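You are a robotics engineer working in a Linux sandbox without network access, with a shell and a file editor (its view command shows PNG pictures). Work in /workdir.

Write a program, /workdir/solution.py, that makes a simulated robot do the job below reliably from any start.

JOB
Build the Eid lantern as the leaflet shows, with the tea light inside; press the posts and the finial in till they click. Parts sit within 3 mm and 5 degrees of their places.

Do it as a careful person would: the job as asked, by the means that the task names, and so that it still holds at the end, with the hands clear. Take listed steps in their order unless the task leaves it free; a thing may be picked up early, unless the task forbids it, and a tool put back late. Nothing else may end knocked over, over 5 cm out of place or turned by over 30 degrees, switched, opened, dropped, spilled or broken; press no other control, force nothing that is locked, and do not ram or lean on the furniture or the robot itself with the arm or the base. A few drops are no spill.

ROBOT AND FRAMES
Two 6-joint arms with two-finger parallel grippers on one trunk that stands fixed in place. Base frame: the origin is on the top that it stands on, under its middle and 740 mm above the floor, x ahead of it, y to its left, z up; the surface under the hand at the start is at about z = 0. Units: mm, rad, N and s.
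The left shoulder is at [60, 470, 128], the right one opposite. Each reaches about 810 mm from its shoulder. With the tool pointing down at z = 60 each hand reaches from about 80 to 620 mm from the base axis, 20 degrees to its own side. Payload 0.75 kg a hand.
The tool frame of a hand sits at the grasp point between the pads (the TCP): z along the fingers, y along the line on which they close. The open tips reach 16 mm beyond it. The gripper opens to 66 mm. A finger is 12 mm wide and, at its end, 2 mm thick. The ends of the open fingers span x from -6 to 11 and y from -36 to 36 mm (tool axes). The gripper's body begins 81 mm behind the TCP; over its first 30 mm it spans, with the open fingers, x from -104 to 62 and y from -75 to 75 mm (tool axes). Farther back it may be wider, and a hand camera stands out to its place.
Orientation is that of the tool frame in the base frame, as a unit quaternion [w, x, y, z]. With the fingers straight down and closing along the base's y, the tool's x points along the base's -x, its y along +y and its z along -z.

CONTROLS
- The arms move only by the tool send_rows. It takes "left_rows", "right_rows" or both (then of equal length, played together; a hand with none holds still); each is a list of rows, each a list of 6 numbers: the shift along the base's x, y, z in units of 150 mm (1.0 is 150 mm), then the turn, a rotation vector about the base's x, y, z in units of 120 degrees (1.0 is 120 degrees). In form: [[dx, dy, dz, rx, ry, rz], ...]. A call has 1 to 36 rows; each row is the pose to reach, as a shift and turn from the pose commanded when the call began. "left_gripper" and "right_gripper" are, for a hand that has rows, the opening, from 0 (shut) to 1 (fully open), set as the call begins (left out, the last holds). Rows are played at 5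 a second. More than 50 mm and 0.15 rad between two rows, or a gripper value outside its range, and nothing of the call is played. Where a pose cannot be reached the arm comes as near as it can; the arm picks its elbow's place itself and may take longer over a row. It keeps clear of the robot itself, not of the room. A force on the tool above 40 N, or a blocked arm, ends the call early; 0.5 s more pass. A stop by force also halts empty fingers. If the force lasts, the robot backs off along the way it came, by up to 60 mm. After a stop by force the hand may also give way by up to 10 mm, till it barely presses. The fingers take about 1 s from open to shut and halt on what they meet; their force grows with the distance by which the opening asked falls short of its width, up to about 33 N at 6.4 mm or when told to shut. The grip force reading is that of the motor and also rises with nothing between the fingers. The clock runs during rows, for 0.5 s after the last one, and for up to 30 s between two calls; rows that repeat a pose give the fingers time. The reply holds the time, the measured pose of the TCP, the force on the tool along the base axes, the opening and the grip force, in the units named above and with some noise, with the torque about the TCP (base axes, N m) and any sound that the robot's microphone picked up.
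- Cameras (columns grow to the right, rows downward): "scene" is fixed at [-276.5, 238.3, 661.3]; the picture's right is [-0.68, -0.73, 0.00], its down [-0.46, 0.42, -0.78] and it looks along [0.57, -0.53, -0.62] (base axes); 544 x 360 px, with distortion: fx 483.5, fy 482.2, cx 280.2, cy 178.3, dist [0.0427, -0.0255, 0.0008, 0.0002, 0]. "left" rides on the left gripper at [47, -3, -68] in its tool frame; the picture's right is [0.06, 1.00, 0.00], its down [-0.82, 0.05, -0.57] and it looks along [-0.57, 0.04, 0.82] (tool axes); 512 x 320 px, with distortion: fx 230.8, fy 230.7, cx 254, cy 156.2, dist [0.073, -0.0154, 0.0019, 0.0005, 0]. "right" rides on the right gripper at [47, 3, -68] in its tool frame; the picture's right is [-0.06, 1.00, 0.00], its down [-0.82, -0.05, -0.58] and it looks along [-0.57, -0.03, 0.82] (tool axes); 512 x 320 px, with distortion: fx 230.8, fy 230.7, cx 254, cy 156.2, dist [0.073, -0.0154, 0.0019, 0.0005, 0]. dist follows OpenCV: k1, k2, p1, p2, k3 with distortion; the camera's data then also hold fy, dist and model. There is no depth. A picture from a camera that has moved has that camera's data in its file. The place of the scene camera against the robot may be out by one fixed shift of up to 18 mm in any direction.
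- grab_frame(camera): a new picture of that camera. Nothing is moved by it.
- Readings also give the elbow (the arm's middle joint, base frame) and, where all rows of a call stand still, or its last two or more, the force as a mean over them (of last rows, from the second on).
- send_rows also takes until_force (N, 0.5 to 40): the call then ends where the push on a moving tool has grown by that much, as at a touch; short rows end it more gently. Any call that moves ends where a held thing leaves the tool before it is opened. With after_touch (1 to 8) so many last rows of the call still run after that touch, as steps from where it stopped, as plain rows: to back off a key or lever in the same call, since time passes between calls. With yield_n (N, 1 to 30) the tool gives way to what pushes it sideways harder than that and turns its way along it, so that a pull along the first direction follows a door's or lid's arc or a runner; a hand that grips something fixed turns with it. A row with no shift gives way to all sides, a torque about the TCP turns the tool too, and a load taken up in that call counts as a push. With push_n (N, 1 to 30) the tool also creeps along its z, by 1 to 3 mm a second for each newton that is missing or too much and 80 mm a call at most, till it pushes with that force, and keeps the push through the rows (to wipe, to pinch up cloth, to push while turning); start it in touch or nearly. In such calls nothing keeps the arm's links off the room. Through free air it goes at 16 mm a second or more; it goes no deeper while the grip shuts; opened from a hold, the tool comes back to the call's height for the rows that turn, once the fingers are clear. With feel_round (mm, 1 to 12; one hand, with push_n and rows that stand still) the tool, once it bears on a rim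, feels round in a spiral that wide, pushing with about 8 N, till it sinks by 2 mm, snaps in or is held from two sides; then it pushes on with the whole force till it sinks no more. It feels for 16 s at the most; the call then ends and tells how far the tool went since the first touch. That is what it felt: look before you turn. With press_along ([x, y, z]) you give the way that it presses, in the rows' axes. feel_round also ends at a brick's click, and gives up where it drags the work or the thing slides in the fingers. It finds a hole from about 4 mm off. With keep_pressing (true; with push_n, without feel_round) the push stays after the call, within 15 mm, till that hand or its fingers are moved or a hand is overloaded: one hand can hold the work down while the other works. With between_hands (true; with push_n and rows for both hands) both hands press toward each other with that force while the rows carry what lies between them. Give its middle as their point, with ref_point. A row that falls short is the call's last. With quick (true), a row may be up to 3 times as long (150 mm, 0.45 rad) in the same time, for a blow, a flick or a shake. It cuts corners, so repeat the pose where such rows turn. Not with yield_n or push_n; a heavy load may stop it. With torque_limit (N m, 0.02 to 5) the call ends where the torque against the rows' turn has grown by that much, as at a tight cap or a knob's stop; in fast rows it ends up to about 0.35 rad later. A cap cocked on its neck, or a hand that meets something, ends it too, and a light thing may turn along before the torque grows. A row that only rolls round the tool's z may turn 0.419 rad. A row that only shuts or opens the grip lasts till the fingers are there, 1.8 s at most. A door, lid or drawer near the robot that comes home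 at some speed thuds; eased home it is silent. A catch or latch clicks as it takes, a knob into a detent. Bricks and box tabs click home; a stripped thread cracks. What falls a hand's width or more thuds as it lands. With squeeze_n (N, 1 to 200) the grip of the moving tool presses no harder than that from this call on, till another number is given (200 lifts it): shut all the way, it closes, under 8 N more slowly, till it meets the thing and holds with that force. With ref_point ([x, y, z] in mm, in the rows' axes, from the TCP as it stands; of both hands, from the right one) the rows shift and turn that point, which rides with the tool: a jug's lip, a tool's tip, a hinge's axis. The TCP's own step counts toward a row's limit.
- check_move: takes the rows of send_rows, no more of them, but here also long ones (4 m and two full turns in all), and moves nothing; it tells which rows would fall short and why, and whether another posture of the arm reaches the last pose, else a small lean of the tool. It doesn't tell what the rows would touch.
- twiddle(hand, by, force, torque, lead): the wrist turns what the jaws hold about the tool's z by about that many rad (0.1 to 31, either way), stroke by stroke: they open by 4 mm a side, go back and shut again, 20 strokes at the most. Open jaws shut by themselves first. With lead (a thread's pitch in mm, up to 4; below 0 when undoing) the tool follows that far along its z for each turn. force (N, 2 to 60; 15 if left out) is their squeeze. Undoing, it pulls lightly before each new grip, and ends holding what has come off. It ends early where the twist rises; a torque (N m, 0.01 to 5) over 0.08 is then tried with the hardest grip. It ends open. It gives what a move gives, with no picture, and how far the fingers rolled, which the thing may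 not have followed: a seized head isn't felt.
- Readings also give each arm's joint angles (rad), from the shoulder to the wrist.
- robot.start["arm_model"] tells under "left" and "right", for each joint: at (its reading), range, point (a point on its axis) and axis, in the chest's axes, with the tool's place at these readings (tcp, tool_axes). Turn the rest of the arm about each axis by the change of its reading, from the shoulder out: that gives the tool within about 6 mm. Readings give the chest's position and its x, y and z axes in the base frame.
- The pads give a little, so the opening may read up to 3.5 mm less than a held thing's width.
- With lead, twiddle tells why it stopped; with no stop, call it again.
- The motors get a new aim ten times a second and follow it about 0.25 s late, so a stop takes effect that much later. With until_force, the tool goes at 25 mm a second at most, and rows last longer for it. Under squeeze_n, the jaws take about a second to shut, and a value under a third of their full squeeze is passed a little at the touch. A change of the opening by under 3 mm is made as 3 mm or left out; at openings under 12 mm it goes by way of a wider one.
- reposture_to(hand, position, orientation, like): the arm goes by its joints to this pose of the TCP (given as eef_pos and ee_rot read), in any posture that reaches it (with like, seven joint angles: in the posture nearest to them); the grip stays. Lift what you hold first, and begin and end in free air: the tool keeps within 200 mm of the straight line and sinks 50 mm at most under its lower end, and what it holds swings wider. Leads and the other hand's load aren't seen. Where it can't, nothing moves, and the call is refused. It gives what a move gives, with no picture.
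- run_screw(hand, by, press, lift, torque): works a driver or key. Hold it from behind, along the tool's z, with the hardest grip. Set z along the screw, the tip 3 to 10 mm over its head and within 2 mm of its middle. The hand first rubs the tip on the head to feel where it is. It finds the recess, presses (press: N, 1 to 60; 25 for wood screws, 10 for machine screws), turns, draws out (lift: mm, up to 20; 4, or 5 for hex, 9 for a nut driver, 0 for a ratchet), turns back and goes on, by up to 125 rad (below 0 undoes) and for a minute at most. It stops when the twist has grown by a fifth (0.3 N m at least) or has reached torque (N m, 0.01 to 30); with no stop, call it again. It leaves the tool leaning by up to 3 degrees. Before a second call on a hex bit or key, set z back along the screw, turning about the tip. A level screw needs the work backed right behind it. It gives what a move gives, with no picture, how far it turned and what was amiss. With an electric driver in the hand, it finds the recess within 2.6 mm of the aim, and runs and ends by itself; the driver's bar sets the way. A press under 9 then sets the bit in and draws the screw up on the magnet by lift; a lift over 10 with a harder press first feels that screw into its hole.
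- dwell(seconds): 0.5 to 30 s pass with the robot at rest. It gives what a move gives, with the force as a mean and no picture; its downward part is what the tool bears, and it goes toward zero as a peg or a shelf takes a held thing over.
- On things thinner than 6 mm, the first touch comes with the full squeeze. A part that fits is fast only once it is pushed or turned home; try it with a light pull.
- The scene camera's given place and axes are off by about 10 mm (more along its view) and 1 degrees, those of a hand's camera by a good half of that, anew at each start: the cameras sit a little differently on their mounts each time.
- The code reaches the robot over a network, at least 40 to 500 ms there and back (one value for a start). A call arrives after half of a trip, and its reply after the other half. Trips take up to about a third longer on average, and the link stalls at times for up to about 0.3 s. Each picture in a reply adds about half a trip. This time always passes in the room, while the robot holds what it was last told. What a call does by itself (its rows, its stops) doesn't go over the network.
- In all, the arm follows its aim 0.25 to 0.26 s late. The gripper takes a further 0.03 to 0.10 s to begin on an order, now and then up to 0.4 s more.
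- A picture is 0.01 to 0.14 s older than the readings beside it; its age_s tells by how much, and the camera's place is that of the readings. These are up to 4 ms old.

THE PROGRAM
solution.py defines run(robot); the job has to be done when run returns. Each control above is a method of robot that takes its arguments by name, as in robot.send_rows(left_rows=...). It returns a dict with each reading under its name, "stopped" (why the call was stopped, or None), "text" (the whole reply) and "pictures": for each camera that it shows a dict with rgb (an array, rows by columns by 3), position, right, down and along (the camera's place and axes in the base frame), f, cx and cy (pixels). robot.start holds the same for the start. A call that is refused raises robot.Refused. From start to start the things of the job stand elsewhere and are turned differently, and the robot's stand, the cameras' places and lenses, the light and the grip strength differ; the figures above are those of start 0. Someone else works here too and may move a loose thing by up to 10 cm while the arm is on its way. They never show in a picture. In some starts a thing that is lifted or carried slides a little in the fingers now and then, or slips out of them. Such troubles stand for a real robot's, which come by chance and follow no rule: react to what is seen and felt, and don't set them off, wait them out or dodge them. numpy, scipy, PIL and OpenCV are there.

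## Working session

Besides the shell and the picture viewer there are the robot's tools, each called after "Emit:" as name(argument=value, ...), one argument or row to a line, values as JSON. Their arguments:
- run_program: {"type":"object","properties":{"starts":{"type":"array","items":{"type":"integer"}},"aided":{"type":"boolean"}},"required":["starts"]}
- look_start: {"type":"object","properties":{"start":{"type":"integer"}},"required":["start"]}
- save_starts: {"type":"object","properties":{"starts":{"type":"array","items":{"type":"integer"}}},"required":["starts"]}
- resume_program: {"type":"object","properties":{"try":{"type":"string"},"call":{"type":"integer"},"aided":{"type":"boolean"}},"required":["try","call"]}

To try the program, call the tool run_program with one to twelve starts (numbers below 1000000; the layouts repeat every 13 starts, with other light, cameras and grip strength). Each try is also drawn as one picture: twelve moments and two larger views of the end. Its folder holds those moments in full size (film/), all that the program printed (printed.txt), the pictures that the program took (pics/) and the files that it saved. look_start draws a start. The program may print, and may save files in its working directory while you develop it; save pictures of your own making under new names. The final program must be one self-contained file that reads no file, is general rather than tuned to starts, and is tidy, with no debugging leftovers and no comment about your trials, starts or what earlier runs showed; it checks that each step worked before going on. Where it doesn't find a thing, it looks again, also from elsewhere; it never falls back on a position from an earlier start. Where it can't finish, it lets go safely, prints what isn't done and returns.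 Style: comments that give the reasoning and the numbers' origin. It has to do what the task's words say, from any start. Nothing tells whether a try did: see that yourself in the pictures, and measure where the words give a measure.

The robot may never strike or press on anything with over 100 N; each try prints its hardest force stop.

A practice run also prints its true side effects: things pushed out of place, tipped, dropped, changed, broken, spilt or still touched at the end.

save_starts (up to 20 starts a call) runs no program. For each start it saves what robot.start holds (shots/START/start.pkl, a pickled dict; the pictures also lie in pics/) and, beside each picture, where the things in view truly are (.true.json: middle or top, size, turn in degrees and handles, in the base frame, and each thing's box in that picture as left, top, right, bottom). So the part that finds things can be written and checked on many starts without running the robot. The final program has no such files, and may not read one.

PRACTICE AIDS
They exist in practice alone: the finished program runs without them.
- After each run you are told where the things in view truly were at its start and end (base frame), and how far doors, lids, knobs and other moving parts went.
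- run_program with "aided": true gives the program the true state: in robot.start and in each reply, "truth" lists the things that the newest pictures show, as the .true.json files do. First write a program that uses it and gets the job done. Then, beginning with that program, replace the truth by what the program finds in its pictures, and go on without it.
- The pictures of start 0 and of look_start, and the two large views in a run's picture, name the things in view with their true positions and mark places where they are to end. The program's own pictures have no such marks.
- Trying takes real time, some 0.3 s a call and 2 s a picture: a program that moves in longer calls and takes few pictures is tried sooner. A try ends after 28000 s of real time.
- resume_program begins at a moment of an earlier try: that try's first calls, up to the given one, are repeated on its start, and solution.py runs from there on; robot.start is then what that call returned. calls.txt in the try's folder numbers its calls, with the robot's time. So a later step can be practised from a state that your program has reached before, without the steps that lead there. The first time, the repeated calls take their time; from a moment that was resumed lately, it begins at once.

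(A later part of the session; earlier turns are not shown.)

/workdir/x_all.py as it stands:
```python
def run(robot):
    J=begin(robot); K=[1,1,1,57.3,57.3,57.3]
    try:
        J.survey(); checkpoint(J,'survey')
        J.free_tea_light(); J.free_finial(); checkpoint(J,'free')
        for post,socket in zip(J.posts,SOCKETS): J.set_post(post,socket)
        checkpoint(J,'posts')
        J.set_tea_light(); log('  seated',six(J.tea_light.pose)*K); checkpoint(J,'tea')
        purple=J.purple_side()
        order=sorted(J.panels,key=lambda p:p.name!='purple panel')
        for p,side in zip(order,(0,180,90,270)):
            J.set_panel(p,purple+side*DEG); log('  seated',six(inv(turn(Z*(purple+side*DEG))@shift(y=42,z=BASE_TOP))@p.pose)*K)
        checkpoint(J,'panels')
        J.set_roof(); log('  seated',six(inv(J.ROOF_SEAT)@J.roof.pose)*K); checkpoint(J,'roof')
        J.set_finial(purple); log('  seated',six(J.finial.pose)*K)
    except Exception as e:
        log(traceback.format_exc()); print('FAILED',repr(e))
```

```bash
cd /workdir && wc -l src/*.py devhooks.py x_all.py && cat build.sh && cat src/a_head.py src/b_vision.py
```

```text
   74 src/a_head.py
  352 src/b_vision.py
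  143 src/c_shapes.py
  287 src/d_arm.py
  153 src/e_world.py
  235 src/f_eyes.py
  277 src/g_job.py
   92 devhooks.py
   17 x_all.py
 1630 total
#!/bin/bash
# build.sh [experiment file]: with a file, a development build; without, the final program
cd /workdir
if [ -n "$1" ]; then cat src/*.py devhooks.py "$@" > solution.py; else cat src/*.py > solution.py; fi
python3 -m py_compile solution.py && wc -l solution.py
import cv2
import numpy as np
from scipy.spatial import ConvexHull
from scipy.spatial.transform import Rotation


# ---------------------------------------------------------------- rigid motions (4 x 4, mm and rad)

X, Y, Z = np.eye(3)
DEG = np.pi / 180


def pose(R=None, p=(0, 0, 0)):
    T = np.eye(4)
    if R is not None:
        T[:3, :3] = R
    T[:3, 3] = p
    return T


def shift(x=0.0, y=0.0, z=0.0):
    return pose(p=(x, y, z))


def turn(rotvec):
    return pose(cv2.Rodrigues(np.array(rotvec, float))[0])


def flat(x, y, yaw, z=0.0):
    """An upright pose."""
    return shift(x, y, z) @ turn(Z * yaw)


def nudge(v):
    """The pose for six numbers: a shift and a rotation vector."""
    return pose(turn(v[3:6])[:3, :3], v[:3])


def six(T):
    return np.r_[T[:3, 3], Rotation.from_matrix(T[:3, :3]).as_rotvec()]


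def inv(T):
    return pose(T[:3, :3].T, -T[:3, :3].T @ T[:3, 3])


def apply(T, points):
    return np.asarray(points, float) @ T[:3, :3].T + T[:3, 3]


def unit(v):
    return v / np.maximum(np.linalg.norm(v, axis=-1, keepdims=True), 1e-12)


def wrap(angle, period=2 * np.pi):
    return (angle + period / 2) % period - period / 2


def yaw_of(T):
    return np.arctan2(T[1, 0] - T[0, 1], T[0, 0] + T[1, 1])


def tilt_of(T):
    return np.arccos(np.clip(T[2, 2], -1, 1))


def gap(A, B):
    """The shift and the rotation vector, in the outer frame's axes, that take pose A to pose B."""
    return np.r_[B[:3, 3] - A[:3, 3], Rotation.from_matrix(B[:3, :3] @ A[:3, :3].T).as_rotvec()]


def moved(T, v):
    """The reverse of gap()."""
    return pose(turn(v[3:])[:3, :3] @ T[:3, :3], T[:3, 3] + v[:3])


# ---------------------------------------------------------------- pictures and colours

# Colours as (log R/G, log B/G) in a picture balanced on the table top, with how far they stray
# between light and shade. Hue survives shading far better than brightness does.
TABLE_HUE = np.array([0.10, -0.215])
COLOURS = {
    "gold": ((0.25, -0.85), (0.13, 0.27)),
    "green": ((-0.52, -0.20), (0.20, 0.16)),
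    "purple": ((0.42, 0.70), (0.20, 0.28)),
    "felt": ((-0.07, 0.13), (0.07, 0.11)),
    "wood": ((0.25, -0.33), (0.10, 0.15)),
    "white": ((0.01, -0.04), (0.045, 0.075)),
    "card": ((0.06, -0.13), (0.10, 0.14)),
    "black": ((0.01, -0.02), (0.15, 0.2)),
    "any": ((0.0, 0.0), (1e3, 1e3)),
}
COLOUR_NAMES = list(COLOURS)
ANY, BLACK, CARD = (COLOUR_NAMES.index(n) for n in ("any", "black", "card"))
HUE_MEAN = np.array([COLOURS[n][0] for n in COLOUR_NAMES])
HUE_SPREAD = np.array([COLOURS[n][1] for n in COLOUR_NAMES])


def hue(rgb):
    """Log colour ratios; the offset of 4 grey levels keeps the grain of dark pixels from ruling."""
    logs = np.log(rgb + 4.0)
    return np.stack([logs[..., 0] - logs[..., 1], logs[..., 2] - logs[..., 1]], -1)


def likeness(rgb, colour):
    """0 to 1: how well pixels fit a colour (an index, or an array of them that broadcasts)."""
    like = np.exp(-0.5 * (((hue(rgb) - HUE_MEAN[colour]) / HUE_SPREAD[colour]) ** 2).sum(-1))
    dark, light = np.clip((95 - rgb.max(-1)) / 35, 0, 1), np.clip((rgb.max(-1) - 40) / 30, 0, 1)
    return like * np.where(colour == BLACK, dark, np.where(colour == CARD, light, 1))


def table_gains(pictures):
    """Channel gains that give the table top, the commonest bright warm hue, its standard colour."""
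    pixels = np.vstack([cv2.blur(rgb, (5, 5))[:110:3, ::3].reshape(-1, 3) for rgb in pictures]).astype(float)
    hues = hue(pixels)
    near = (pixels[:, 1] > 80) & (np.abs(hues - TABLE_HUE) < (0.17, 0.15)).all(1)
    if near.sum() < 200:
        return np.ones(3)
    centre = np.median(hues[near], 0)
    for _ in range(6):
        inner = near & (np.abs(hues - centre) < 0.06).all(1)
        if inner.sum() > 50:
            centre = hues[inner].mean(0)
    red, blue = np.exp(TABLE_HUE - centre)
    return np.array([red, 1, blue]) * np.clip(150 / np.median(pixels[near, 1]), 0.7, 1.4)


class Picture:
    """One picture with its lens. `read` is the camera's pose as the robot gives it."""

    def __init__(self, data, gains=1.0):
        self.rgb = (data["rgb"] * gains).astype(np.float32)
        self.size = np.array(self.rgb.shape[1::-1])
        self.focal = np.array([data["f"], data.get("fy", data["f"])])
        self.centre = np.array([data["cx"], data["cy"]])
        self.dist = np.array(data.get("dist", np.zeros(5)), float)
        axes = np.array([data["right"], data["down"], data["along"]]).T
        self.read = pose(Rotation.from_matrix(axes).as_matrix(), data["position"])
        self._maps = {}

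    def project(self, points):
        """Camera-frame points to pixels. Far outside the view the lens polynomial is held still."""
        xy = points[..., :2] / np.maximum(points[..., 2:], 1.0)
        x, y = xy[..., 0], xy[..., 1]
        r2 = np.minimum(x * x + y * y, 2.5)
        k1, k2, p1, p2, k3 = self.dist
        radial = 1 + r2 * (k1 + r2 * (k2 + r2 * k3))
        xs, ys = np.clip(x, -2, 2), np.clip(y, -2, 2)
        bent = np.stack([x * radial + 2 * p1 * xs * ys + p2 * (r2 + 2 * xs * xs),
                         y * radial + p1 * (r2 + 2 * ys * ys) + 2 * p2 * xs * ys], -1)
        return bent * self.focal + self.centre

    def rays(self, pixels):
        """Pixels to camera-frame directions with z = 1."""
        K = np.array([[self.focal[0], 0, self.centre[0]], [0, self.focal[1], self.centre[1]], [0, 0, 1]])
        xy = cv2.undistortPoints(np.array(pixels, float).reshape(-1, 1, 2), K, self.dist)[:, 0]
        return np.c_[xy, np.ones(len(xy))]

    def inside(self, pixels, margin=0):
        return ((pixels >= margin) & (pixels <= self.size - 1 - margin)).all(-1)

    def sample(self, pixels, image=None):
        image = self.rgb if image is None else image
        grid = pixels.reshape(pixels.shape[0], -1, 2).astype(np.float32)
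        out = cv2.remap(image, grid, None, cv2.INTER_LINEAR, borderMode=cv2.BORDER_REPLICATE)
        return out.reshape(pixels.shape[:-1] + image.shape[2:])

    def map(self, colour):
        """The likeness of every pixel to a named colour."""
        if colour not in self._maps:
            smooth = cv2.GaussianBlur(self.rgb, (0, 0), 0.8)
            self._maps[colour] = likeness(smooth, COLOUR_NAMES.index(colour)).astype(np.float32)
        return self._maps[colour]


# ---------------------------------------------------------------- shapes: edges to look for, solids that hide

class Shape:
    """A rigid thing. Each edge has two sides, each a face's (normal, way across the face, colour).

    `rest` is how it lies on a level top, and it looks the same when turned there by `repeats`.
    It counts as seen where `least_share` of its edges are."""

    def __init__(self, least_share=0.5):
        self.least_share = least_share
        self.edges, self.solids, self.corners, self.patches = [], [], np.zeros((0, 3)), []
        self.rest, self.repeats = np.eye(4), 2 * np.pi
        self._table = self._cloud = None

    def solid(self, points):
        """A convex block that hides what lies behind it."""
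        points = np.array(points, float)
        self.solids.append((np.unique(ConvexHull(points).equations.round(4), axis=0), points))
        self.corners = np.vstack([self.corners, points])
        return self

    def mesh(self, faces, creases=False):
        """Edges from (corners, colour) faces, anticlockwise from outside. An edge between two faces of one
        colour counts only as an outline, unless it is sharp and `creases` says that shading shows it."""
        sides = {}
        for corners, colour in faces:
            corners = np.array(corners, float)
            normal = unit(np.cross(corners - corners[0], np.roll(corners, -1, 0) - corners[0]).sum(0))
            for a, b in zip(corners, np.roll(corners, -1, 0)):
                key = tuple(sorted([tuple(a.round(3)), tuple(b.round(3))]))
                way = unit(np.cross(normal, b - a))
                sides.setdefault(key, []).append((normal, way * ((corners - a) @ way).max(), colour))
        for (a, b), both in sides.items():
            if len(both) == 2 and a != b:
                shaded = creases and both[0][0] @ both[1][0] < 0.85
                self.edges.append((a, b, both[0], both[1], shaded or both[0][2] != both[1][2]))
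        return self

    def stack(self, rings, colours, hides=True, creases=False):
        """A body through rings of corners, from the bottom up. `colours` names the bottom, each band
        and the top; a bottom or top named None is left open, so that its rim is not looked for."""
        rings = [np.array(r, float) for r in rings]
        faces = [(rings[0][::-1], colours[0]), (rings[-1], colours[-1])]
        for low, high, colour in zip(rings, rings[1:], colours[1:]):
            n = len(low)
            faces += [([low[i], low[(i + 1) % n], high[(i + 1) % n], high[i]], colour) for i in range(n)]
            if hides and abs(high - low)[:, 2].max() > 0:
                self.solid(np.vstack([low, high]))
        return self.mesh([f for f in faces if f[1]], creases)

    def line(self, a, b, normal, way, colour, other="any"):
        """A border on a flat face: `colour` lies on the side that `way` points to."""
        normal, way = np.array(normal, float), 10 * unit(np.array(way, float))
        self.edges.append((a, b, (normal, way, colour), (normal, -way, other), True))
        return self

    def patch(self, colour, points, weight=1.0):
        """Level points that show this colour from above as it rests; with a weight below 0, that do not."""
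        self.patches.append((colour, np.array(points, float), weight))
        return self

    def lying(self, repeats, rest=None):
        self.repeats, self.rest = repeats, self.rest if rest is None else rest
        return self

    def table(self):
        if self._table is None:
            t = {"a": [e[0] for e in self.edges], "b": [e[1] for e in self.edges],
                 "normal": [(e[2][0], e[3][0]) for e in self.edges],
                 "way": [(e[2][1], e[3][1]) for e in self.edges],
                 "colour": [[COLOUR_NAMES.index(side[2]) for side in e[2:4]] for e in self.edges],
                 "crease": [e[4] for e in self.edges]}
            self._table = {k: np.array(v) for k, v in t.items()}
        return self._table

    def cloud(self):
        """Points some 8 mm apart on all edges, which stand for the shape as an obstacle."""
        if self._cloud is None:
            points = np.vstack([border(e[:2], 8) for e in self.edges])
            self._cloud = points[np.unique(np.round(points / 4), axis=0, return_index=True)[1]]
        return self._cloud

    def distance(self, points):
        """How near points (own frame) come to the solids; too little near corners, never too much."""
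        return min((points @ planes[:, :3].T + planes[:, 3]).max(1).min(initial=99) for planes, _ in self.solids)

    def hides(self, eye, points, margin):
        """Which points (own frame) lie behind this shape, grown by `margin` mm, as seen from `eye`."""
        hidden = np.zeros(len(points), bool)
        ray = points - eye
        for planes, _ in self.solids:
            height = planes[:, :3] @ eye + planes[:, 3] - margin
            rate = ray @ planes[:, :3].T
            t = -height / np.where(np.abs(rate) < 1e-9, 1e-9, rate)
            enter = np.where(rate < 0, t, 0).max(1)
            hidden |= enter < np.where(rate >= 0, t, 1).min(1).clip(max=1)
        return hidden


def square(half, z, half_y=None, at=(0, 0)):
    half_y = half if half_y is None else half_y
    return [(at[0] + sx * half, at[1] + sy * half_y, z) for sx, sy in ((-1, -1), (1, -1), (1, 1), (-1, 1))]


def circle(radius, z, n=24):
    angles = np.arange(n) * 2 * np.pi / n
    radius *= 1 + (1 - np.cos(np.pi / n)) / 2  # corners outside by as much as the flats are inside
    return np.c_[radius * np.cos(angles), radius * np.sin(angles), np.full(n, float(z))]


def border(corners, step=9.0):
    """Points along the sides of a polygon."""
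    corners = np.array(corners, float)
    return np.vstack([np.linspace(a, b, int(np.linalg.norm(b - a) / step) + 1, endpoint=False)
                      for a, b in zip(corners, np.roll(corners, -1, 0))])


class Marks:
    """Points on the edges of one shape that show in one picture, some 3 px apart."""

    def __init__(self, picture, shape, T, others, step=3.0):
        t = shape.table()
        eye = inv(T)[:3, 3]
        sight = unit(eye - (t["a"] + t["b"]) / 2)
        facing = np.einsum("ejk,ek->ej", t["normal"], sight)
        shows = facing > 0
        both = shows.all(1)
        edge = np.flatnonzero(shows.any(1) & (~both | t["crease"]))
        ends = picture.project(apply(T, np.stack([t["a"][edge], t["b"][edge]])))
        count = np.clip(np.linalg.norm(ends[1] - ends[0], axis=1) / step + 0.5, 1, 70).astype(int)
        along = np.concatenate([(np.arange(n) + 0.5) / n for n in count] or [[]])[:, None]
        edge = np.repeat(edge, count)
        side = np.where(both, 0, shows[:, 1])[edge]
        points = t["a"][edge] * (1 - along) + t["b"][edge] * along
        seen = apply(T, points)
        pixel = picture.project(seen)
        tangent = unit(picture.project(apply(T, points + 0.1 * unit(t["b"] - t["a"])[edge])) - pixel)
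        normal = tangent[:, ::-1] * (1, -1)
        widths = [((picture.project(apply(T, points + 0.01 * t["way"][edge, k])) - pixel) * normal).sum(1) * 100
                  for k in (side, 1 - side)]
        normal *= np.where(widths[0] > 0, -1, 1)[:, None]
        keep = (seen[:, 2] > 15) & picture.inside(pixel, 3) & ~shape.hides(eye, points, -0.25)
        # An edge is left out within 3 px of a nearer thing, whose own outline would be taken for it.
        for other, U in others:
            if keep.any():
                to_other = inv(U)
                depth = max(np.linalg.norm(apply(U, other.corners), axis=1).min(), 40)
                nearer = seen[keep] - 4 * unit(seen[keep])
                keep[keep] = ~other.hides(to_other[:3, 3], apply(to_other, nearer), 3 * depth / picture.focal[0])
        inner, outer = t["colour"][edge, side], np.where(both[edge], t["colour"][edge, 1], ANY)
        # A side's colour is taken 2 px from the edge, but in the middle of a card's narrow rim (in half
        # pixels). The face of a card that is seen edge-on has no colour of its own to go by.
        depth = [np.where(c == CARD, np.abs(w).round().clip(2, 4), 4) for c, w in zip((inner, outer), widths)]
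        if (t["colour"] == CARD).any():
            inner, outer = (np.where((c != CARD) & (np.abs(w) < 2.5), ANY, c) for c, w in zip((inner, outer), widths))
            keep &= (inner != ANY) | (outer != ANY)
        self.picture, self.points, self.pixel = picture, points[keep], pixel[keep]
        self.normal, self.inner, self.outer = normal[keep], inner[keep], outer[keep]
        self.depth = [d[keep, None].astype(int) for d in depth]

    def search(self, reach):
        """Along each mark's normal, rate every half pixel as a step from its inner to its outer colour."""
        self.steps = np.arange(-reach - 2, reach + 2.01, 0.5)
        if not len(self.points):
            self.rating = self.peak = np.zeros((0, len(self.steps) - 8))
            self.steps = self.steps[4:-4]
            return self
        line = self.pixel[:, None] + self.steps[None, :, None] * self.normal[:, None]
        aside = (self.normal[:, ::-1] * (1, -1))[:, None]
        profile = sum(self.picture.sample(line + k * aside) for k in (-1, 0, 1)) / 3
        slope = np.linalg.norm(profile[:, 3:] + profile[:, 2:-1] - profile[:, 1:-2] - profile[:, :-3], axis=2)
        slope = (slope[:, 1:] + slope[:, :-1]) / 4
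        before, here, after = slope[:, 1:-3], slope[:, 2:-2], slope[:, 3:-1]
        rows, at = np.arange(len(profile))[:, None], np.arange(4, profile.shape[1] - 4)
        near, far = profile[rows, at - self.depth[0]], profile[rows, at + self.depth[1]]
        inner, outer = self.inner[:, None], self.outer[:, None]
        fits = np.sqrt(likeness(near, inner) * likeness(far, outer))
        ends = np.where(inner == ANY, likeness(near, outer), likeness(far, inner))
        ends = np.where(inner == outer, 1, 1 - np.where(inner == CARD, 0.6, 0.8) * ends)
        self.steps = self.steps[4:-4]
        # 8 grey levels per pixel is well above the grain and below the faintest real edge.
        self.rating = here ** 2 / (here ** 2 + 8.0 ** 2) * fits * ends * self.picture.inside(line[:, 4:-4], 2)
        self.rating *= (here >= before) & (here > after)
        self.peak = self.steps + 0.25 * (after - before) / np.maximum(2 * here - before - after, 1e-6)
        return self

    def offsets(self, T):
        return ((self.picture.project(apply(T, self.points)) - self.pixel) * self.normal).sum(1)

    def choose(self, T, width):
        """For each mark the best rated step near where pose T puts it: how far off it is, and its weight."""
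        if not len(self.points):
            return np.zeros(0), np.zeros(0)
        miss = self.peak - self.offsets(T)[:, None]
        weight = self.rating / (1 + (miss / width) ** 2) ** 2
        best = np.arange(len(miss)), weight.argmax(1)
        return miss[best], weight[best]


class Fit:
    """Moves parameters till the edges of shapes lie on the edges in pictures.

    `scene(x)` lists (picture, shape, pose in the camera's frame, whether to fit it); things in one
    picture hide each other. `cov` says how far the parameters may lie from 0. Each item's edges are
    sought as far off as that allows, `reach` px at the most, and then ever nearer. After the fit,
    `found[i]` is the share of item i's marks with a matching edge and `count[i]` their number.
    """

    PIXEL_SIGMA = 0.6  # generous, since the errors of neighbouring marks are not independent

    def __init__(self, scene, cov, start=None, reach=20.0):
        self.x = np.zeros(len(cov)) if start is None else np.array(start, float)
        self.items, stiff = scene(self.x), np.linalg.inv(cov)
        deltas = np.minimum(np.diag(cov) ** 0.5 * 0.01, 1e-3)
        for last_round in range(9, -1, -1):
            self.marks = {i: Marks(pic, shape, T, [(o[1], o[2]) for j, o in enumerate(self.items)
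                                                   if j != i and o[0] is pic and o[1].solids])
                          for i, (pic, shape, T, wanted) in enumerate(self.items) if wanted}
            slopes = self._slopes(scene, deltas)
            doubts = {i: np.sqrt(((s @ cov) * s).sum(1).max(initial=0)) for i, s in slopes.items()}
            reaches = {i: np.ceil(np.clip(3 * doubt, 2, reach)) for i, doubt in doubts.items()}
            for i, m in self.marks.items():
                m.search(reaches[i])
            slopes = np.vstack(list(slopes.values()))
            sigma = np.concatenate([np.full(len(m.points), max(self.PIXEL_SIGMA, 0.15 * reaches[i]))
                                    for i, m in self.marks.items()])
            for narrowing in (0.8, 0.6, 0.45, 0.35):
                chosen = [m.choose(self.items[i][2], max(narrowing * reaches[i], 0.8)) for i, m in self.marks.items()]
                miss, weight = (np.concatenate(c) for c in zip(*chosen))
                weighted = slopes.T * weight / sigma ** 2
                self.cov = np.linalg.inv(weighted @ slopes + stiff)
                self.x = self.x + self.cov @ (weighted @ miss - stiff @ self.x)
                self.items = scene(self.x)
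            if max(reaches.values()) <= 2 or not last_round:
                break
            reach = max(np.floor(0.55 * max(reaches.values())), 2)
        self.surprise = np.sqrt(self.x @ stiff @ self.x)
        self.count = {i: len(m.points) for i, m in self.marks.items()}
        self.found = {i: (m.choose(self.items[i][2], 1.5)[1] > 0.15).sum() / max(self.count[i], 1)
                      for i, m in self.marks.items()}

    def _slopes(self, scene, deltas):
        """For each item, how far its marks move across their edges for a unit of each parameter."""
        now = {i: m.offsets(self.items[i][2]) for i, m in self.marks.items()}
        slopes = {i: np.zeros((len(offsets), len(deltas))) for i, offsets in now.items()}
        for k, delta in enumerate(np.diag(deltas)):
            items = scene(self.x + delta)
            for i, m in self.marks.items():
                if np.abs(items[i][2] - self.items[i][2]).max() > 1e-11:
                    slopes[i][:, k] = (m.offsets(items[i][2]) - now[i]) / deltas[k]
        return slopes
```

```bash
cd /workdir && cat src/c_shapes.py src/d_arm.py
```

```text
# ---------------------------------------------------------------- the things (mm, measured in close-up pictures)

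def finger_shape(side):
    """One finger in the tool frame, with its tip's inner face on y = 0: a wedge and its wide root."""
    def points(*p):
        return np.array(p, float) * (1, side, 1)
    near, far, outer = points((9.1, -0.2, 12.9), (-0.8, -0.2, 12.9), (9.1, 1.6, 12.9))
    outer_back, far_back = points((18.6, 22.6, -35), (-18.3, 4.7, -35))
    shape = Shape().line(outer, outer_back, (1, 0, -0.3), -side * Y, "black")
    shape.line(far, far_back, (0, -side, -0.3), X, "black").line(near, far, (0, -side, -0.3), -Z, "black")
    shape.solid(points((9, 0, 12.8), (-0.7, 0, 12.8), (9, 1.5, 12.8), (-0.7, 1.5, 12.8),
                       (19.5, 5.3, -40), (19.5, 24.6, -40), (-30, 8.3, -68), (-30, 34, -68)))
    return shape.solid(points(*[(x, y, z) for x, z in ((19.5, -40), (25, -44), (27, -54), (22, -66), (0, -66))
                                for y in (6, 27)]))


FINGERS = [(side, finger_shape(side)) for side in (1, -1)]
FINGERTIP = np.array([4.2, 0, 12.9])
# The gripper's body as the task gives it, a wider part behind it up to the wrist, and the camera.
HAND = (Shape().solid(square(83, -81, 75, (-21, 0)) + square(83, -111, 75, (-21, 0)))
        .solid(square(90, -111, 80, (-20, 0)) + square(60, -230, 60))
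        .solid(square(25, -52, 25, (50, 0)) + square(25, -111, 25, (50, 0))))


def fingers_in(picture, camera_in_tool, opening, wanted=False):
    return [(picture, shape, inv(camera_in_tool) @ shift(y=side * opening / 2), wanted) for side, shape in FINGERS]


def find_mount(pictures, nominal):
    """The camera's true place on the hand, from the outline of the fully open fingers."""
    def scene(x):
        return [item for p in pictures for item in fingers_in(p, nominal @ nudge(x), 66.0, True)]
    cov = np.diag(np.square([4, 4, 9] + [0.5 * DEG] * 3))
    fits = [Fit(scene, cov, [0, 0, ahead, 0, 0, 0], 30) for ahead in (0, -14, 14)]
    best = max(fits, key=lambda f: min(f.found.values()))
    return nominal @ nudge(best.x), min(best.found.values())


BASE_TOP, BOARD_TOP = 18.0, 8.0
SOCKETS = [shift(42 * sx, 42 * sy, BASE_TOP) for sx, sy in ((1, 1), (1, -1), (-1, 1), (-1, -1))]
POST_LENGTH, PEG_LENGTH = 100.0, 12.0
POST_TOP = BASE_TOP + POST_LENGTH
PANEL_WIDTH, PANEL_HEIGHT, PANEL_THICKNESS = 75.0, 97.0, 2.0
TEA_LIGHT_HEIGHT, RING_HEIGHT = 16.0, 4.0
COLLAR_TOP, EAVE_DEPTH, FINIAL_PEG = 62.0, 7.0, 9.8
RACK_POSTS = [shift(x, y, 21) for y in (-40, -95) for x in (28, -28)]
RACK_PANELS = [shift(0, y, 8) for y in (12, 46, 80, 114)]


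def base_shape():
    shape = Shape().stack([square(57, 0), square(57, BASE_TOP)], [None, "green", "green"])
    for socket in SOCKETS:
        mouth = apply(socket, square(7.1, 0))
        for a, b in zip(mouth, np.roll(mouth, -1, 0)):
            shape.line(a, b, Z, np.cross(unit(b - a), Z), "green")
    top = BASE_TOP + RING_HEIGHT
    ring = [circle(23.1, BASE_TOP), circle(23.1, top), circle(19.8, top), circle(19.8, BASE_TOP)]
    shape.stack(ring, [None, "gold", "gold", "gold", None], hides=False)
    shape.patch("green", np.vstack([border(square(52, BASE_TOP)), circle(31, BASE_TOP)]))
    shape.patch("green", border(square(66, BASE_TOP / 2)), -1)
    return shape.patch("gold", circle(21.5, top), 0.7).patch("gold", circle(8, top), -0.5).lying(90 * DEG)


def post_shape():
    """16 mm square with a groove 3 wide and 4 deep in each face; the origin is at its shoulder."""
    face = np.array([(7.9, -7.9, 0), (7.9, -1.5, 0), (4, -1.5, 0), (4, 1.5, 0), (7.9, 1.5, 0)])
    outline = np.vstack([apply(turn(Z * k * np.pi / 2), face) for k in range(4)])
    shape = Shape().stack([outline, outline + POST_LENGTH * Z], ["gold"] * 3, hides=False)
    for half, at in [(4, (0, 0))] + [(3.2, (4.7 * sx, 4.7 * sy)) for sx in (1, -1) for sy in (1, -1)]:
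        shape.solid(square(half, 0, at=at) + square(half, POST_LENGTH, at=at))
    return shape


def rack_shape():
    """A felt board with two wooden blocks, one for the posts and one for the panels."""
    shape = Shape().stack([square(62.5, z, 135) for z in (0, 7.7)], [None, "wood", "felt"])
    blocks = [(44.8, (0, -67.5)), (63.9, (0, 63))]
    for half, at in blocks:
        shape.stack([square(45.9, z, half, at) for z in (7.7, 21)], ["wood"] * 3)
    shape.patch("felt", np.vstack([border(square(55, 7.7, 129)), border(square(40, 7.7, 8, (0, -122)))]))
    shape.patch("felt", border(square(71, 4, 143)), -1)
    shape.patch("felt", np.vstack([border(square(36, 21, half - 9, at)) for half, at in blocks]), -1)
    return shape.patch("gold", np.vstack([apply(at, square(4, 50)) for at in RACK_POSTS]), 0.3)


def board_shape():
    """The felt board on which the small parts came, with a wooden holder."""
    shape = Shape(0.4).stack([square(75, z, 115) for z in (0, BOARD_TOP)], [None, "wood", "felt"])
    shape.stack([square(17.5, z, at=(40, -85)) for z in (BOARD_TOP, 20)], ["wood"] * 3)
    shape.patch("felt", border(square(69, BOARD_TOP, 109))).patch("felt", border(square(83, 4, 123)), -1)
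    return shape.patch("felt", border(square(10, 20, at=(40, -85))), -0.3)


def panel_shape(colour):
    """Printed on both faces (x across, z up from its foot), with white cut edges."""
    low, high = (square(PANEL_WIDTH / 2, z, PANEL_THICKNESS / 2) for z in (0, PANEL_HEIGHT))
    walls = [([low[i], low[(i + 1) % 4], high[(i + 1) % 4], high[i]], ("card" if i % 2 else colour))
             for i in range(4)]
    return Shape(0.3).mesh(walls + [(low[::-1], "card"), (high, "card")]).solid(low + high)


def tea_light_shape():
    top = TEA_LIGHT_HEIGHT
    shape = Shape().stack([circle(19, 0), circle(19, top)], ["white"] * 3, creases=True)
    flame = [circle(r, z, 12) for r, z in ((2.5, top), (4.4, 22), (4.2, 27), (0.7, 35.7))]
    shape.stack(flame, [None, "gold", "gold", "gold", None])
    shape.patch("white", np.vstack([circle(11, top), circle(15, top)])).patch("white", circle(29, top / 2), -1)
    return shape.patch("gold", circle(1.5, 25, 4), 0.3).lying(0)


def roof_shape():
    """A green pyramid with a gold collar round the finial's hole. Its gold eave fits over the posts
    like a lid, with 1.5 mm of play."""
    shape = Shape().stack([square(57, 0), square(57, 11), square(53.1, 11), square(15.5, 42.5)],
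                          [None, "gold", "gold", "green", None], creases=True)
    collar = [circle(14.1, 42.5), circle(14.1, COLLAR_TOP), circle(4.2, COLLAR_TOP), circle(4.2, 52)]
    shape.stack(collar, ["green", "gold", "gold", "any", None], hides=False, creases=True)
    shape.solid(np.vstack(collar[:2]))
    shape.patch("gold", circle(9, COLLAR_TOP)).patch("gold", border(square(55, 11)), 0.5)
    return shape.patch("green", border(square(46, 17))).patch("green", border(square(64, 11)), -1).lying(90 * DEG)


def finial_shape():
    """A round-tipped peg under a barrel, and on it a crescent in the x-z plane; the origin is at its shoulder."""
    profile = ((1.5, -9.8), (3.2, -8.4), (4, -6), (4, 0), (9, 0), (9, 13.5), (3, 16.5))
    shape = Shape().stack([circle(r, z, 20) for r, z in profile], ["gold"] * 7 + [None])
    outer = [(11.7 * np.sin(a), 28 - 11.7 * np.cos(a)) for a in np.linspace(-126, 126, 17) * DEG]
    inner = [(9 * np.sin(a), 32.8 - 9 * np.cos(a)) for a in np.linspace(-103, 103, 17) * DEG]
    # Each ring is one cut across the crescent, from horn to horn.
    cuts = [[(xo, -1.5, zo), (xo, 1.5, zo), (xi, 1.5, zi), (xi, -1.5, zi)] for (xo, zo), (xi, zi) in zip(outer, inner)]
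    shape.stack(cuts, ["gold"] * 18)
    # It lies with its crescent level, toward +x and 2 degrees down.
    shape.patch("gold", [(x, y, 13) for x in (2, 7, 12) for y in (-5, 0, 5)] + [(19, y, 10) for y in (-4, 0, 4)])
    shape.patch("gold", [(x, y, 10) for x in (-5, 24, 29) for y in ((0,) if x < 0 else (-9.5, 9.5))], 0.3)
    shape.patch("gold", border(square(32, 8, 18, (12, 0))), -1.5)
    return shape.lying(2 * np.pi, pose(np.array([Y, Z, X]).T, (0, 0, 9.4)) @ turn(X * 2 * DEG))


BASE, POST, RACK, TEA_LIGHT = base_shape(), post_shape(), rack_shape(), tea_light_shape()
BOARD, ROOF, FINIAL = board_shape(), roof_shape(), finial_shape()
PANELS = {colour: panel_shape(colour) for colour in ("purple", "green")}


# ---------------------------------------------------------------- the arm

class Trouble(Exception):
    """A step did not work; the text says what was seen or felt."""


def about_z(angle):
    c, s = np.cos(angle), np.sin(angle)
    return np.array([[c, -s, 0], [s, c, 0], [0, 0, 1]])


def about_y(angle):
    c, s = np.cos(angle), np.sin(angle)
    return np.array([[c, 0, s], [0, 1, 0], [-s, 0, c]])


def aimed(heading, lean=0.0, roll=0.0):
    """Fingers down, the camera looking toward `heading`; `lean` swings the tips that way, `roll` sideways."""
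    return pose(about_z(heading)) @ turn(X * roll) @ pose(about_y(np.pi - lean))


def eased(rows):
    """Shares of a way for about that many full-speed rows, starting and ending gently."""
    n = int(np.ceil(rows))
    weights = np.ones(max(n, 1)) if n < 3 else np.r_[0.3, 0.7, np.ones(n - 2), 0.7, 0.3]
    return np.cumsum(weights) / weights.sum()


class Arm:
    """One arm: waist, shoulder, elbow, forearm roll, wrist pitch and wrist roll, all 0 when it points up.

    Poses handed in and out are true ones: the readings corrected by `errors`, which the pictures teach.
    """

    # A joint comes to rest off its aim by droop and by friction against the way it came, each with a
    # part that grows with the joint's load. These are first guesses (rad); every free move refines them.
    LAG = np.array([[0, -6, 0, 0], [3, 3, 13, -13], [0, 0, 9, -7], [-1, -2, 0, 0], [2, -3, 0, 0], [0, -4, 0, 0]]) * 1e-3
    LAG_SPREAD = np.array([3, 3, 5, 4]) * 1e-3
    LAG_SCATTER = 2.5e-3
    # N m per rad, from pressing on the table.
    STIFFNESS = np.array([43, 265, 227, 78, 37, 10.4])
    # Joint zero errors (6), sag of joints 2 to 5 under their load (4), the hand's seat (6).
    ERROR_SPREAD = np.r_[0.2 * DEG, [1.5 * DEG] * 2, [3 * DEG] * 3, [0.6 * DEG] * 4, 1.5, 1.5, 2.5, [0.3 * DEG] * 3]

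    def __init__(self, robot, side):
        self.robot, self.side = robot, side
        model = robot.start["arm_model"][side]
        _, shoulder, _, elbow, _, wrist, _ = np.array(model["point"])
        self.shoulder = shoulder + robot.start["chest position"]
        self.upper, self.fore = np.linalg.norm(elbow - shoulder), np.linalg.norm(wrist - elbow)
        self.hand = np.linalg.norm(model["tcp"] - wrist)
        outward = unit((wrist - shoulder) * (1, 1, 0))
        self.crook = np.arctan2((elbow - shoulder) @ outward, (elbow - shoulder)[2]) - model["at"][1]
        # Kept 0.08 rad off the stops, and off the straight elbow, where the arm loses its way out.
        self.limits = np.delete(model["range"], 2, 0) + (0.08, -0.08)
        self.limits[2, 0] = 0.5
        self.errors = np.zeros(len(self.ERROR_SPREAD))
        self.lag, self.lag_cov = self.LAG.copy(), np.tile(np.diag(self.LAG_SPREAD ** 2), (6, 1, 1))
        self.way = np.zeros(6)
        self._take(robot.start)
        self.aim = self.q.copy()
        self.gains, self.mount, self._mounts = 1.0, None, []
        self.clicks, self.stopped = 0, None

    # ---- kinematics

    def frames(self, q):
        """The read pose of the tool, the joints' axes and a point on each."""
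        waist = about_z(q[0])
        elbow = self.shoulder + waist @ about_y(q[1] + self.crook)[:, 2] * self.upper
        forearm = waist @ about_y(q[1] + q[2])
        wrist = elbow + forearm[:, 2] * self.fore
        rolled = forearm @ about_z(q[3])
        R = rolled @ about_y(q[4]) @ about_z(q[5])
        axes = np.array([Z, waist[:, 1], waist[:, 1], forearm[:, 2], rolled[:, 1], R[:, 2]])
        points = np.array([self.shoulder, self.shoulder, elbow, wrist, wrist, wrist])
        return pose(R, wrist + R[:, 2] * self.hand), axes, points

    def load(self, q):
        """The weight's torque on each joint, as the lever of the hand's middle over 300 mm."""
        T, axes, points = self.frames(q)
        arms = T[:3, 3] - 100 * T[:3, 2] - points
        return (axes[:, 1] * arms[:, 0] - axes[:, 0] * arms[:, 1]) / 300 * (0, 1, 1, 1, 1, 0)

    def inverse(self, T):
        """The joints for a read pose, with the wrist bent the way that it is; None if out of reach."""
        x, y, z = T[:3, 3] - T[:3, 2] * self.hand - self.shoulder
        span, a, b = np.linalg.norm((x, y, z)), self.upper, self.fore
        if not abs(a - b) < span < a + b:
            return None
        waist, slant = np.arctan2(y, x), np.arctan2(np.hypot(x, y), z)
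        shoulder = slant - np.arccos((a * a + span * span - b * b) / (2 * a * span)) - self.crook
        forearm = slant + np.arccos((b * b + span * span - a * a) / (2 * b * span))
        W = (about_z(waist) @ about_y(forearm)).T @ T[:3, :3]
        s = self.bend
        return np.array([waist, shoulder, forearm - shoulder, np.arctan2(s * W[1, 2], s * W[0, 2]),
                         s * tilt_of(W), np.arctan2(s * W[2, 1], -s * W[2, 0])])

    def tool(self, q=None, errors=None):
        """The true pose of the tool."""
        q, errors = self.q if q is None else q, self.errors if errors is None else errors
        return self.frames(q + errors[:6] + np.r_[0, errors[6:10], 0] * self.load(q))[0] @ nudge(errors[10:])

    def joints_for(self, T, near=None):
        """The readings at which the tool is truly at T; None if the arm can't get there."""
        q = self.q if near is None else near
        for _ in range(4):
            q = self.inverse(T @ inv(self.tool(q)) @ self.frames(q)[0])
            if q is None:
                return None
        # With the wrist nearly straight, its two rolling joints would have to swing wildly.
        return q if ((q > self.limits[:, 0]) & (q < self.limits[:, 1])).all() and abs(q[4]) > 0.3 else None

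    # ---- moving

    def _take(self, reply):
        w, x, y, z = reply[self.side + "_ee_rot"]
        self.read = pose(Rotation.from_quat([x, y, z, w]).as_matrix(), reply[self.side + "_eef_pos"])
        self.bend = np.copysign(1, reply[self.side + "_joint angles"][5])
        self.q = self.inverse(self.read)
        self.opening = reply[self.side + "_opening"]
        self.force = np.array(reply.get(self.side + "_mean force", reply[self.side + "_ft_force"]))

    def wake(self):
        """Rows count from the commanded pose, which no reading tells; one absolute move makes it known.
        Where that is refused, the aims stay off by the joints' first lag, and the lag learns it."""
        T = shift(z=10) @ self.read
        x, y, z, w = Rotation.from_matrix(T[:3, :3]).as_quat()
        try:
            self._take(self.robot.reposture_to(hand=self.side, position=T[:3, 3].tolist(), orientation=[w, x, y, z]))
        except self.robot.Refused:
            return
        self.aim = self.inverse(T)

    def send(self, aims, opening=None, **options):
        """Play joint aims as rows. Returns False if the robot ended the call early."""
        if opening is not None:
            options[self.side + "_gripper"] = float(np.clip(opening / 66, 0, 1))
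        aims = self._filled(aims)
        for first in range(0, len(aims), 36):
            begin, chunk = self.frames(self.aim)[0], aims[first:first + 36]
            rows = [(gap(begin, self.frames(aim)[0]) / np.repeat([150, 120 * DEG], 3)).tolist() for aim in chunk]
            reply = self.robot.send_rows(**{self.side + "_rows": rows}, **options)
            self._take(reply)
            heard = reply["text"].partition("heard")[2]
            self.clicks += heard.count("snap") + heard.count("click") - heard.count("pop")
            self.stopped = reply["stopped"] or ("out of reach" if "out of reach" in reply["text"] else None)
            self.aim = np.array(chunk[-1])
            if self.stopped:
                self.aim, self.way = self.q.copy(), np.zeros(6)
                return False
        return True

    def _filled(self, aims):
        """Put rows in between where two aims are farther apart than a row may be (50 mm, 0.15 rad)."""
        rows, last = [], self.aim
        for aim in aims:
            step = gap(self.frames(last)[0], self.frames(aim)[0])
            n = int(max(np.linalg.norm(step[:3]) / 46, np.linalg.norm(step[3:]) / 0.14, abs(aim - last).max() / 0.2)) + 1
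            rows += [last + (aim - last) * k / n for k in range(1, n + 1)]
            last = aim
        return rows

    def _terms(self, q, way):
        load = self.load(q)
        return np.c_[np.ones(6), way, load, way * abs(load)]

    def lag_at(self, q, way):
        return (self.lag * self._terms(q, way)).sum(1)

    def follow(self, path, opening=None, free=True):
        """Lead the joints through `path`, each aim ahead by what that joint needs in its direction."""
        aims, last, way, run = [], self.q, self.way.copy(), np.zeros(6)
        for q in path:
            # A joint is turned round only for 1.5 mrad or more; less is lost in the scatter.
            going = (np.abs(q - last) > 1.5e-3) | ((q - last) * way > 0)
            now = np.where(going, np.sign(q - last), way)
            run = np.where(now == way, run, 0) + going * np.abs(q - last)
            way, last = now, np.where(going, q, last)
            aims.append(last - self.lag_at(last, way))
        self.way = way
        if not self.send(aims + aims[-1:], opening):
            return False
        terms = self._terms(self.q, way)
        surprise = self.q - self.aim - self.lag_at(self.q, way)
        for j in np.flatnonzero((run > 0.015) & (np.abs(surprise) < 0.02) & free):
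            gain = self.lag_cov[j] @ terms[j] / (terms[j] @ self.lag_cov[j] @ terms[j] + self.LAG_SCATTER ** 2)
            self.lag[j] += gain * surprise[j]
            self.lag_cov[j] += 0.002 * np.diag(self.LAG_SPREAD ** 2) - np.outer(gain, terms[j] @ self.lag_cov[j])
        return True

    def arc_to(self, goal, speed=45.0, start=None):
        """The joints along a way to the joints `goal`, all turning at once, at up to `speed` mm a row."""
        start = self.q if start is None else start
        probe = [self.frames(start + (goal - start) * s)[0] for s in np.linspace(0, 1, 9)]
        steps = np.array([gap(a, b) for a, b in zip(probe, probe[1:])])
        shifts, turns = np.linalg.norm(steps[:, :3], axis=1), np.linalg.norm(steps[:, 3:], axis=1)
        return [start + (goal - start) * s for s in eased(8 * max(shifts.max() / speed, turns.max() / 0.135))]

    def line_to(self, T, speed=20.0, start=None):
        """The joints along a straight way to T; None if the arm can't keep to it."""
        path = [self.q if start is None else start]
        here = self.tool(path[0])
        step = gap(here, T)
        for s in eased(max(np.linalg.norm(step[:3]) / speed, np.linalg.norm(step[3:]) / 0.1)):
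            path.append(self.joints_for(moved(here, step * s), path[-1]))
            if path[-1] is None:
                return None
        return path[1:]

    def straight(self, T, speed=20.0, opening=None, free=True):
        path = self.line_to(T, speed)
        if path is None:
            raise Trouble(f"the hand cannot reach {T[:3, 3].round()}")
        return self.follow(path, opening, free)

    def inch(self, down, aside=(0, 0), rows=1):
        """A small step down, and as far aside as shoulder and elbow can go without turning round.

        Turns of the commanded pose arrive in lumps of about 10 mrad and a joint that turns round is
        uncertain by a millimetre, while a plain shift with loaded joints is followed to 0.4 mm."""
        command = self.frames(self.aim)[0]
        outward = about_z(self.q[0])[:, 0]
        across = np.cross(Z, outward)
        aside = np.r_[aside, 0]

        def change(step):
            return self.inverse(shift(*step) @ command) - self.aim
        sinking, reaching = change(-Z * down)[1:3], change(outward * (aside @ outward))[1:3]
        share = min([1.0] + [-0.9 * s / r for s, r in zip(sinking, reaching) if s * r < 0])
        step = -Z * down + outward * (aside @ outward) * share
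        sideways = aside @ across
        if abs(sideways) > 0.25:
            way = self.way.copy()
            way[0] = np.sign(sideways)
            slack = abs(self.q - self.aim - self.lag_at(self.q, way))[0] if way[0] != self.way[0] else 0
            radius = (command[:3, 3] - self.shoulder) @ outward
            step, self.way = step + across * (sideways + 0.8 * way[0] * slack * radius), way
        return self.send([self.aim + change(step * k / rows) for k in range(1, rows + 1)] + [self.aim + change(step)])

    def funnel(self, point, goal, step=3.0, give=2.5):
        """Sink till `point` (tool frame) is at `goal`, steering on the way. Free steps come out a quarter
        short at worst; it ends early once they are short by `give` mm more, about as many newtons."""
        missing, behind = goal - apply(self.tool(), point), 0
        for _ in range(int(-missing[2] / (0.75 * step)) + 3):
            down = min(step, -missing[2])
            if down < 0.6 or behind > give or not self.inch(down, 0.9 * missing[:2], 1 + int(down / 5)):
                break
            before, missing = missing[2], goal - apply(self.tool(), point)
            behind = max(behind + 0.75 * down - (missing[2] - before), 0)
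        return goal - apply(self.tool(), point)

    def push(self, point, newtons):
        """Press straight down through `point` (tool frame). A shift of the command would also push
        sideways, so each joint is aimed past its reading by just the torque that the force needs."""
        _, axes, points = self.frames(self.q)
        torque = np.cross(axes, apply(self.read, point) - points) @ (-Z * newtons) / 1000
        self.way = np.where(np.abs(torque) > 0.05 * newtons, np.sign(torque), 0)
        aim = self.q - self.lag_at(self.q, self.way) + torque / self.STIFFNESS
        return self.send([(self.aim + aim) / 2, aim, aim, aim])

    def relax(self, ramp=2, rows=1, opening=None):
        """Take the force off without moving: each aim goes to the middle of its joint's slack."""
        self.way = np.zeros(6)
        aim = self.q - self.lag_at(self.q, self.way)
        return self.send(list(np.linspace(self.aim, aim, ramp + 1)[1:]) + [aim] * rows, opening)

    def grip(self, opening):
        """The fingers take a second from open to shut, and may begin half a second late."""
        return self.relax(1, 2 + int(5 * abs(opening - self.opening) / 66), opening)

    # ---- seeing

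    def look(self):
        """A picture from this hand, with the joints at which it was taken."""
        picture = Picture(self.robot.grab_frame(camera=self.side)["pictures"][self.side], self.gains)
        # The camera's pose is given with more digits than the tool's, so it tells the joints better.
        self._mounts.append(six(inv(self.read) @ picture.read))
        self.nominal_mount = nudge(np.mean(self._mounts, 0))
        self.q = picture.q = self.inverse(picture.read @ inv(self.nominal_mount))
        picture.opening = self.opening
        return picture

    def camera(self, picture, errors=None):
        return self.tool(picture.q, errors) @ self.mount
```

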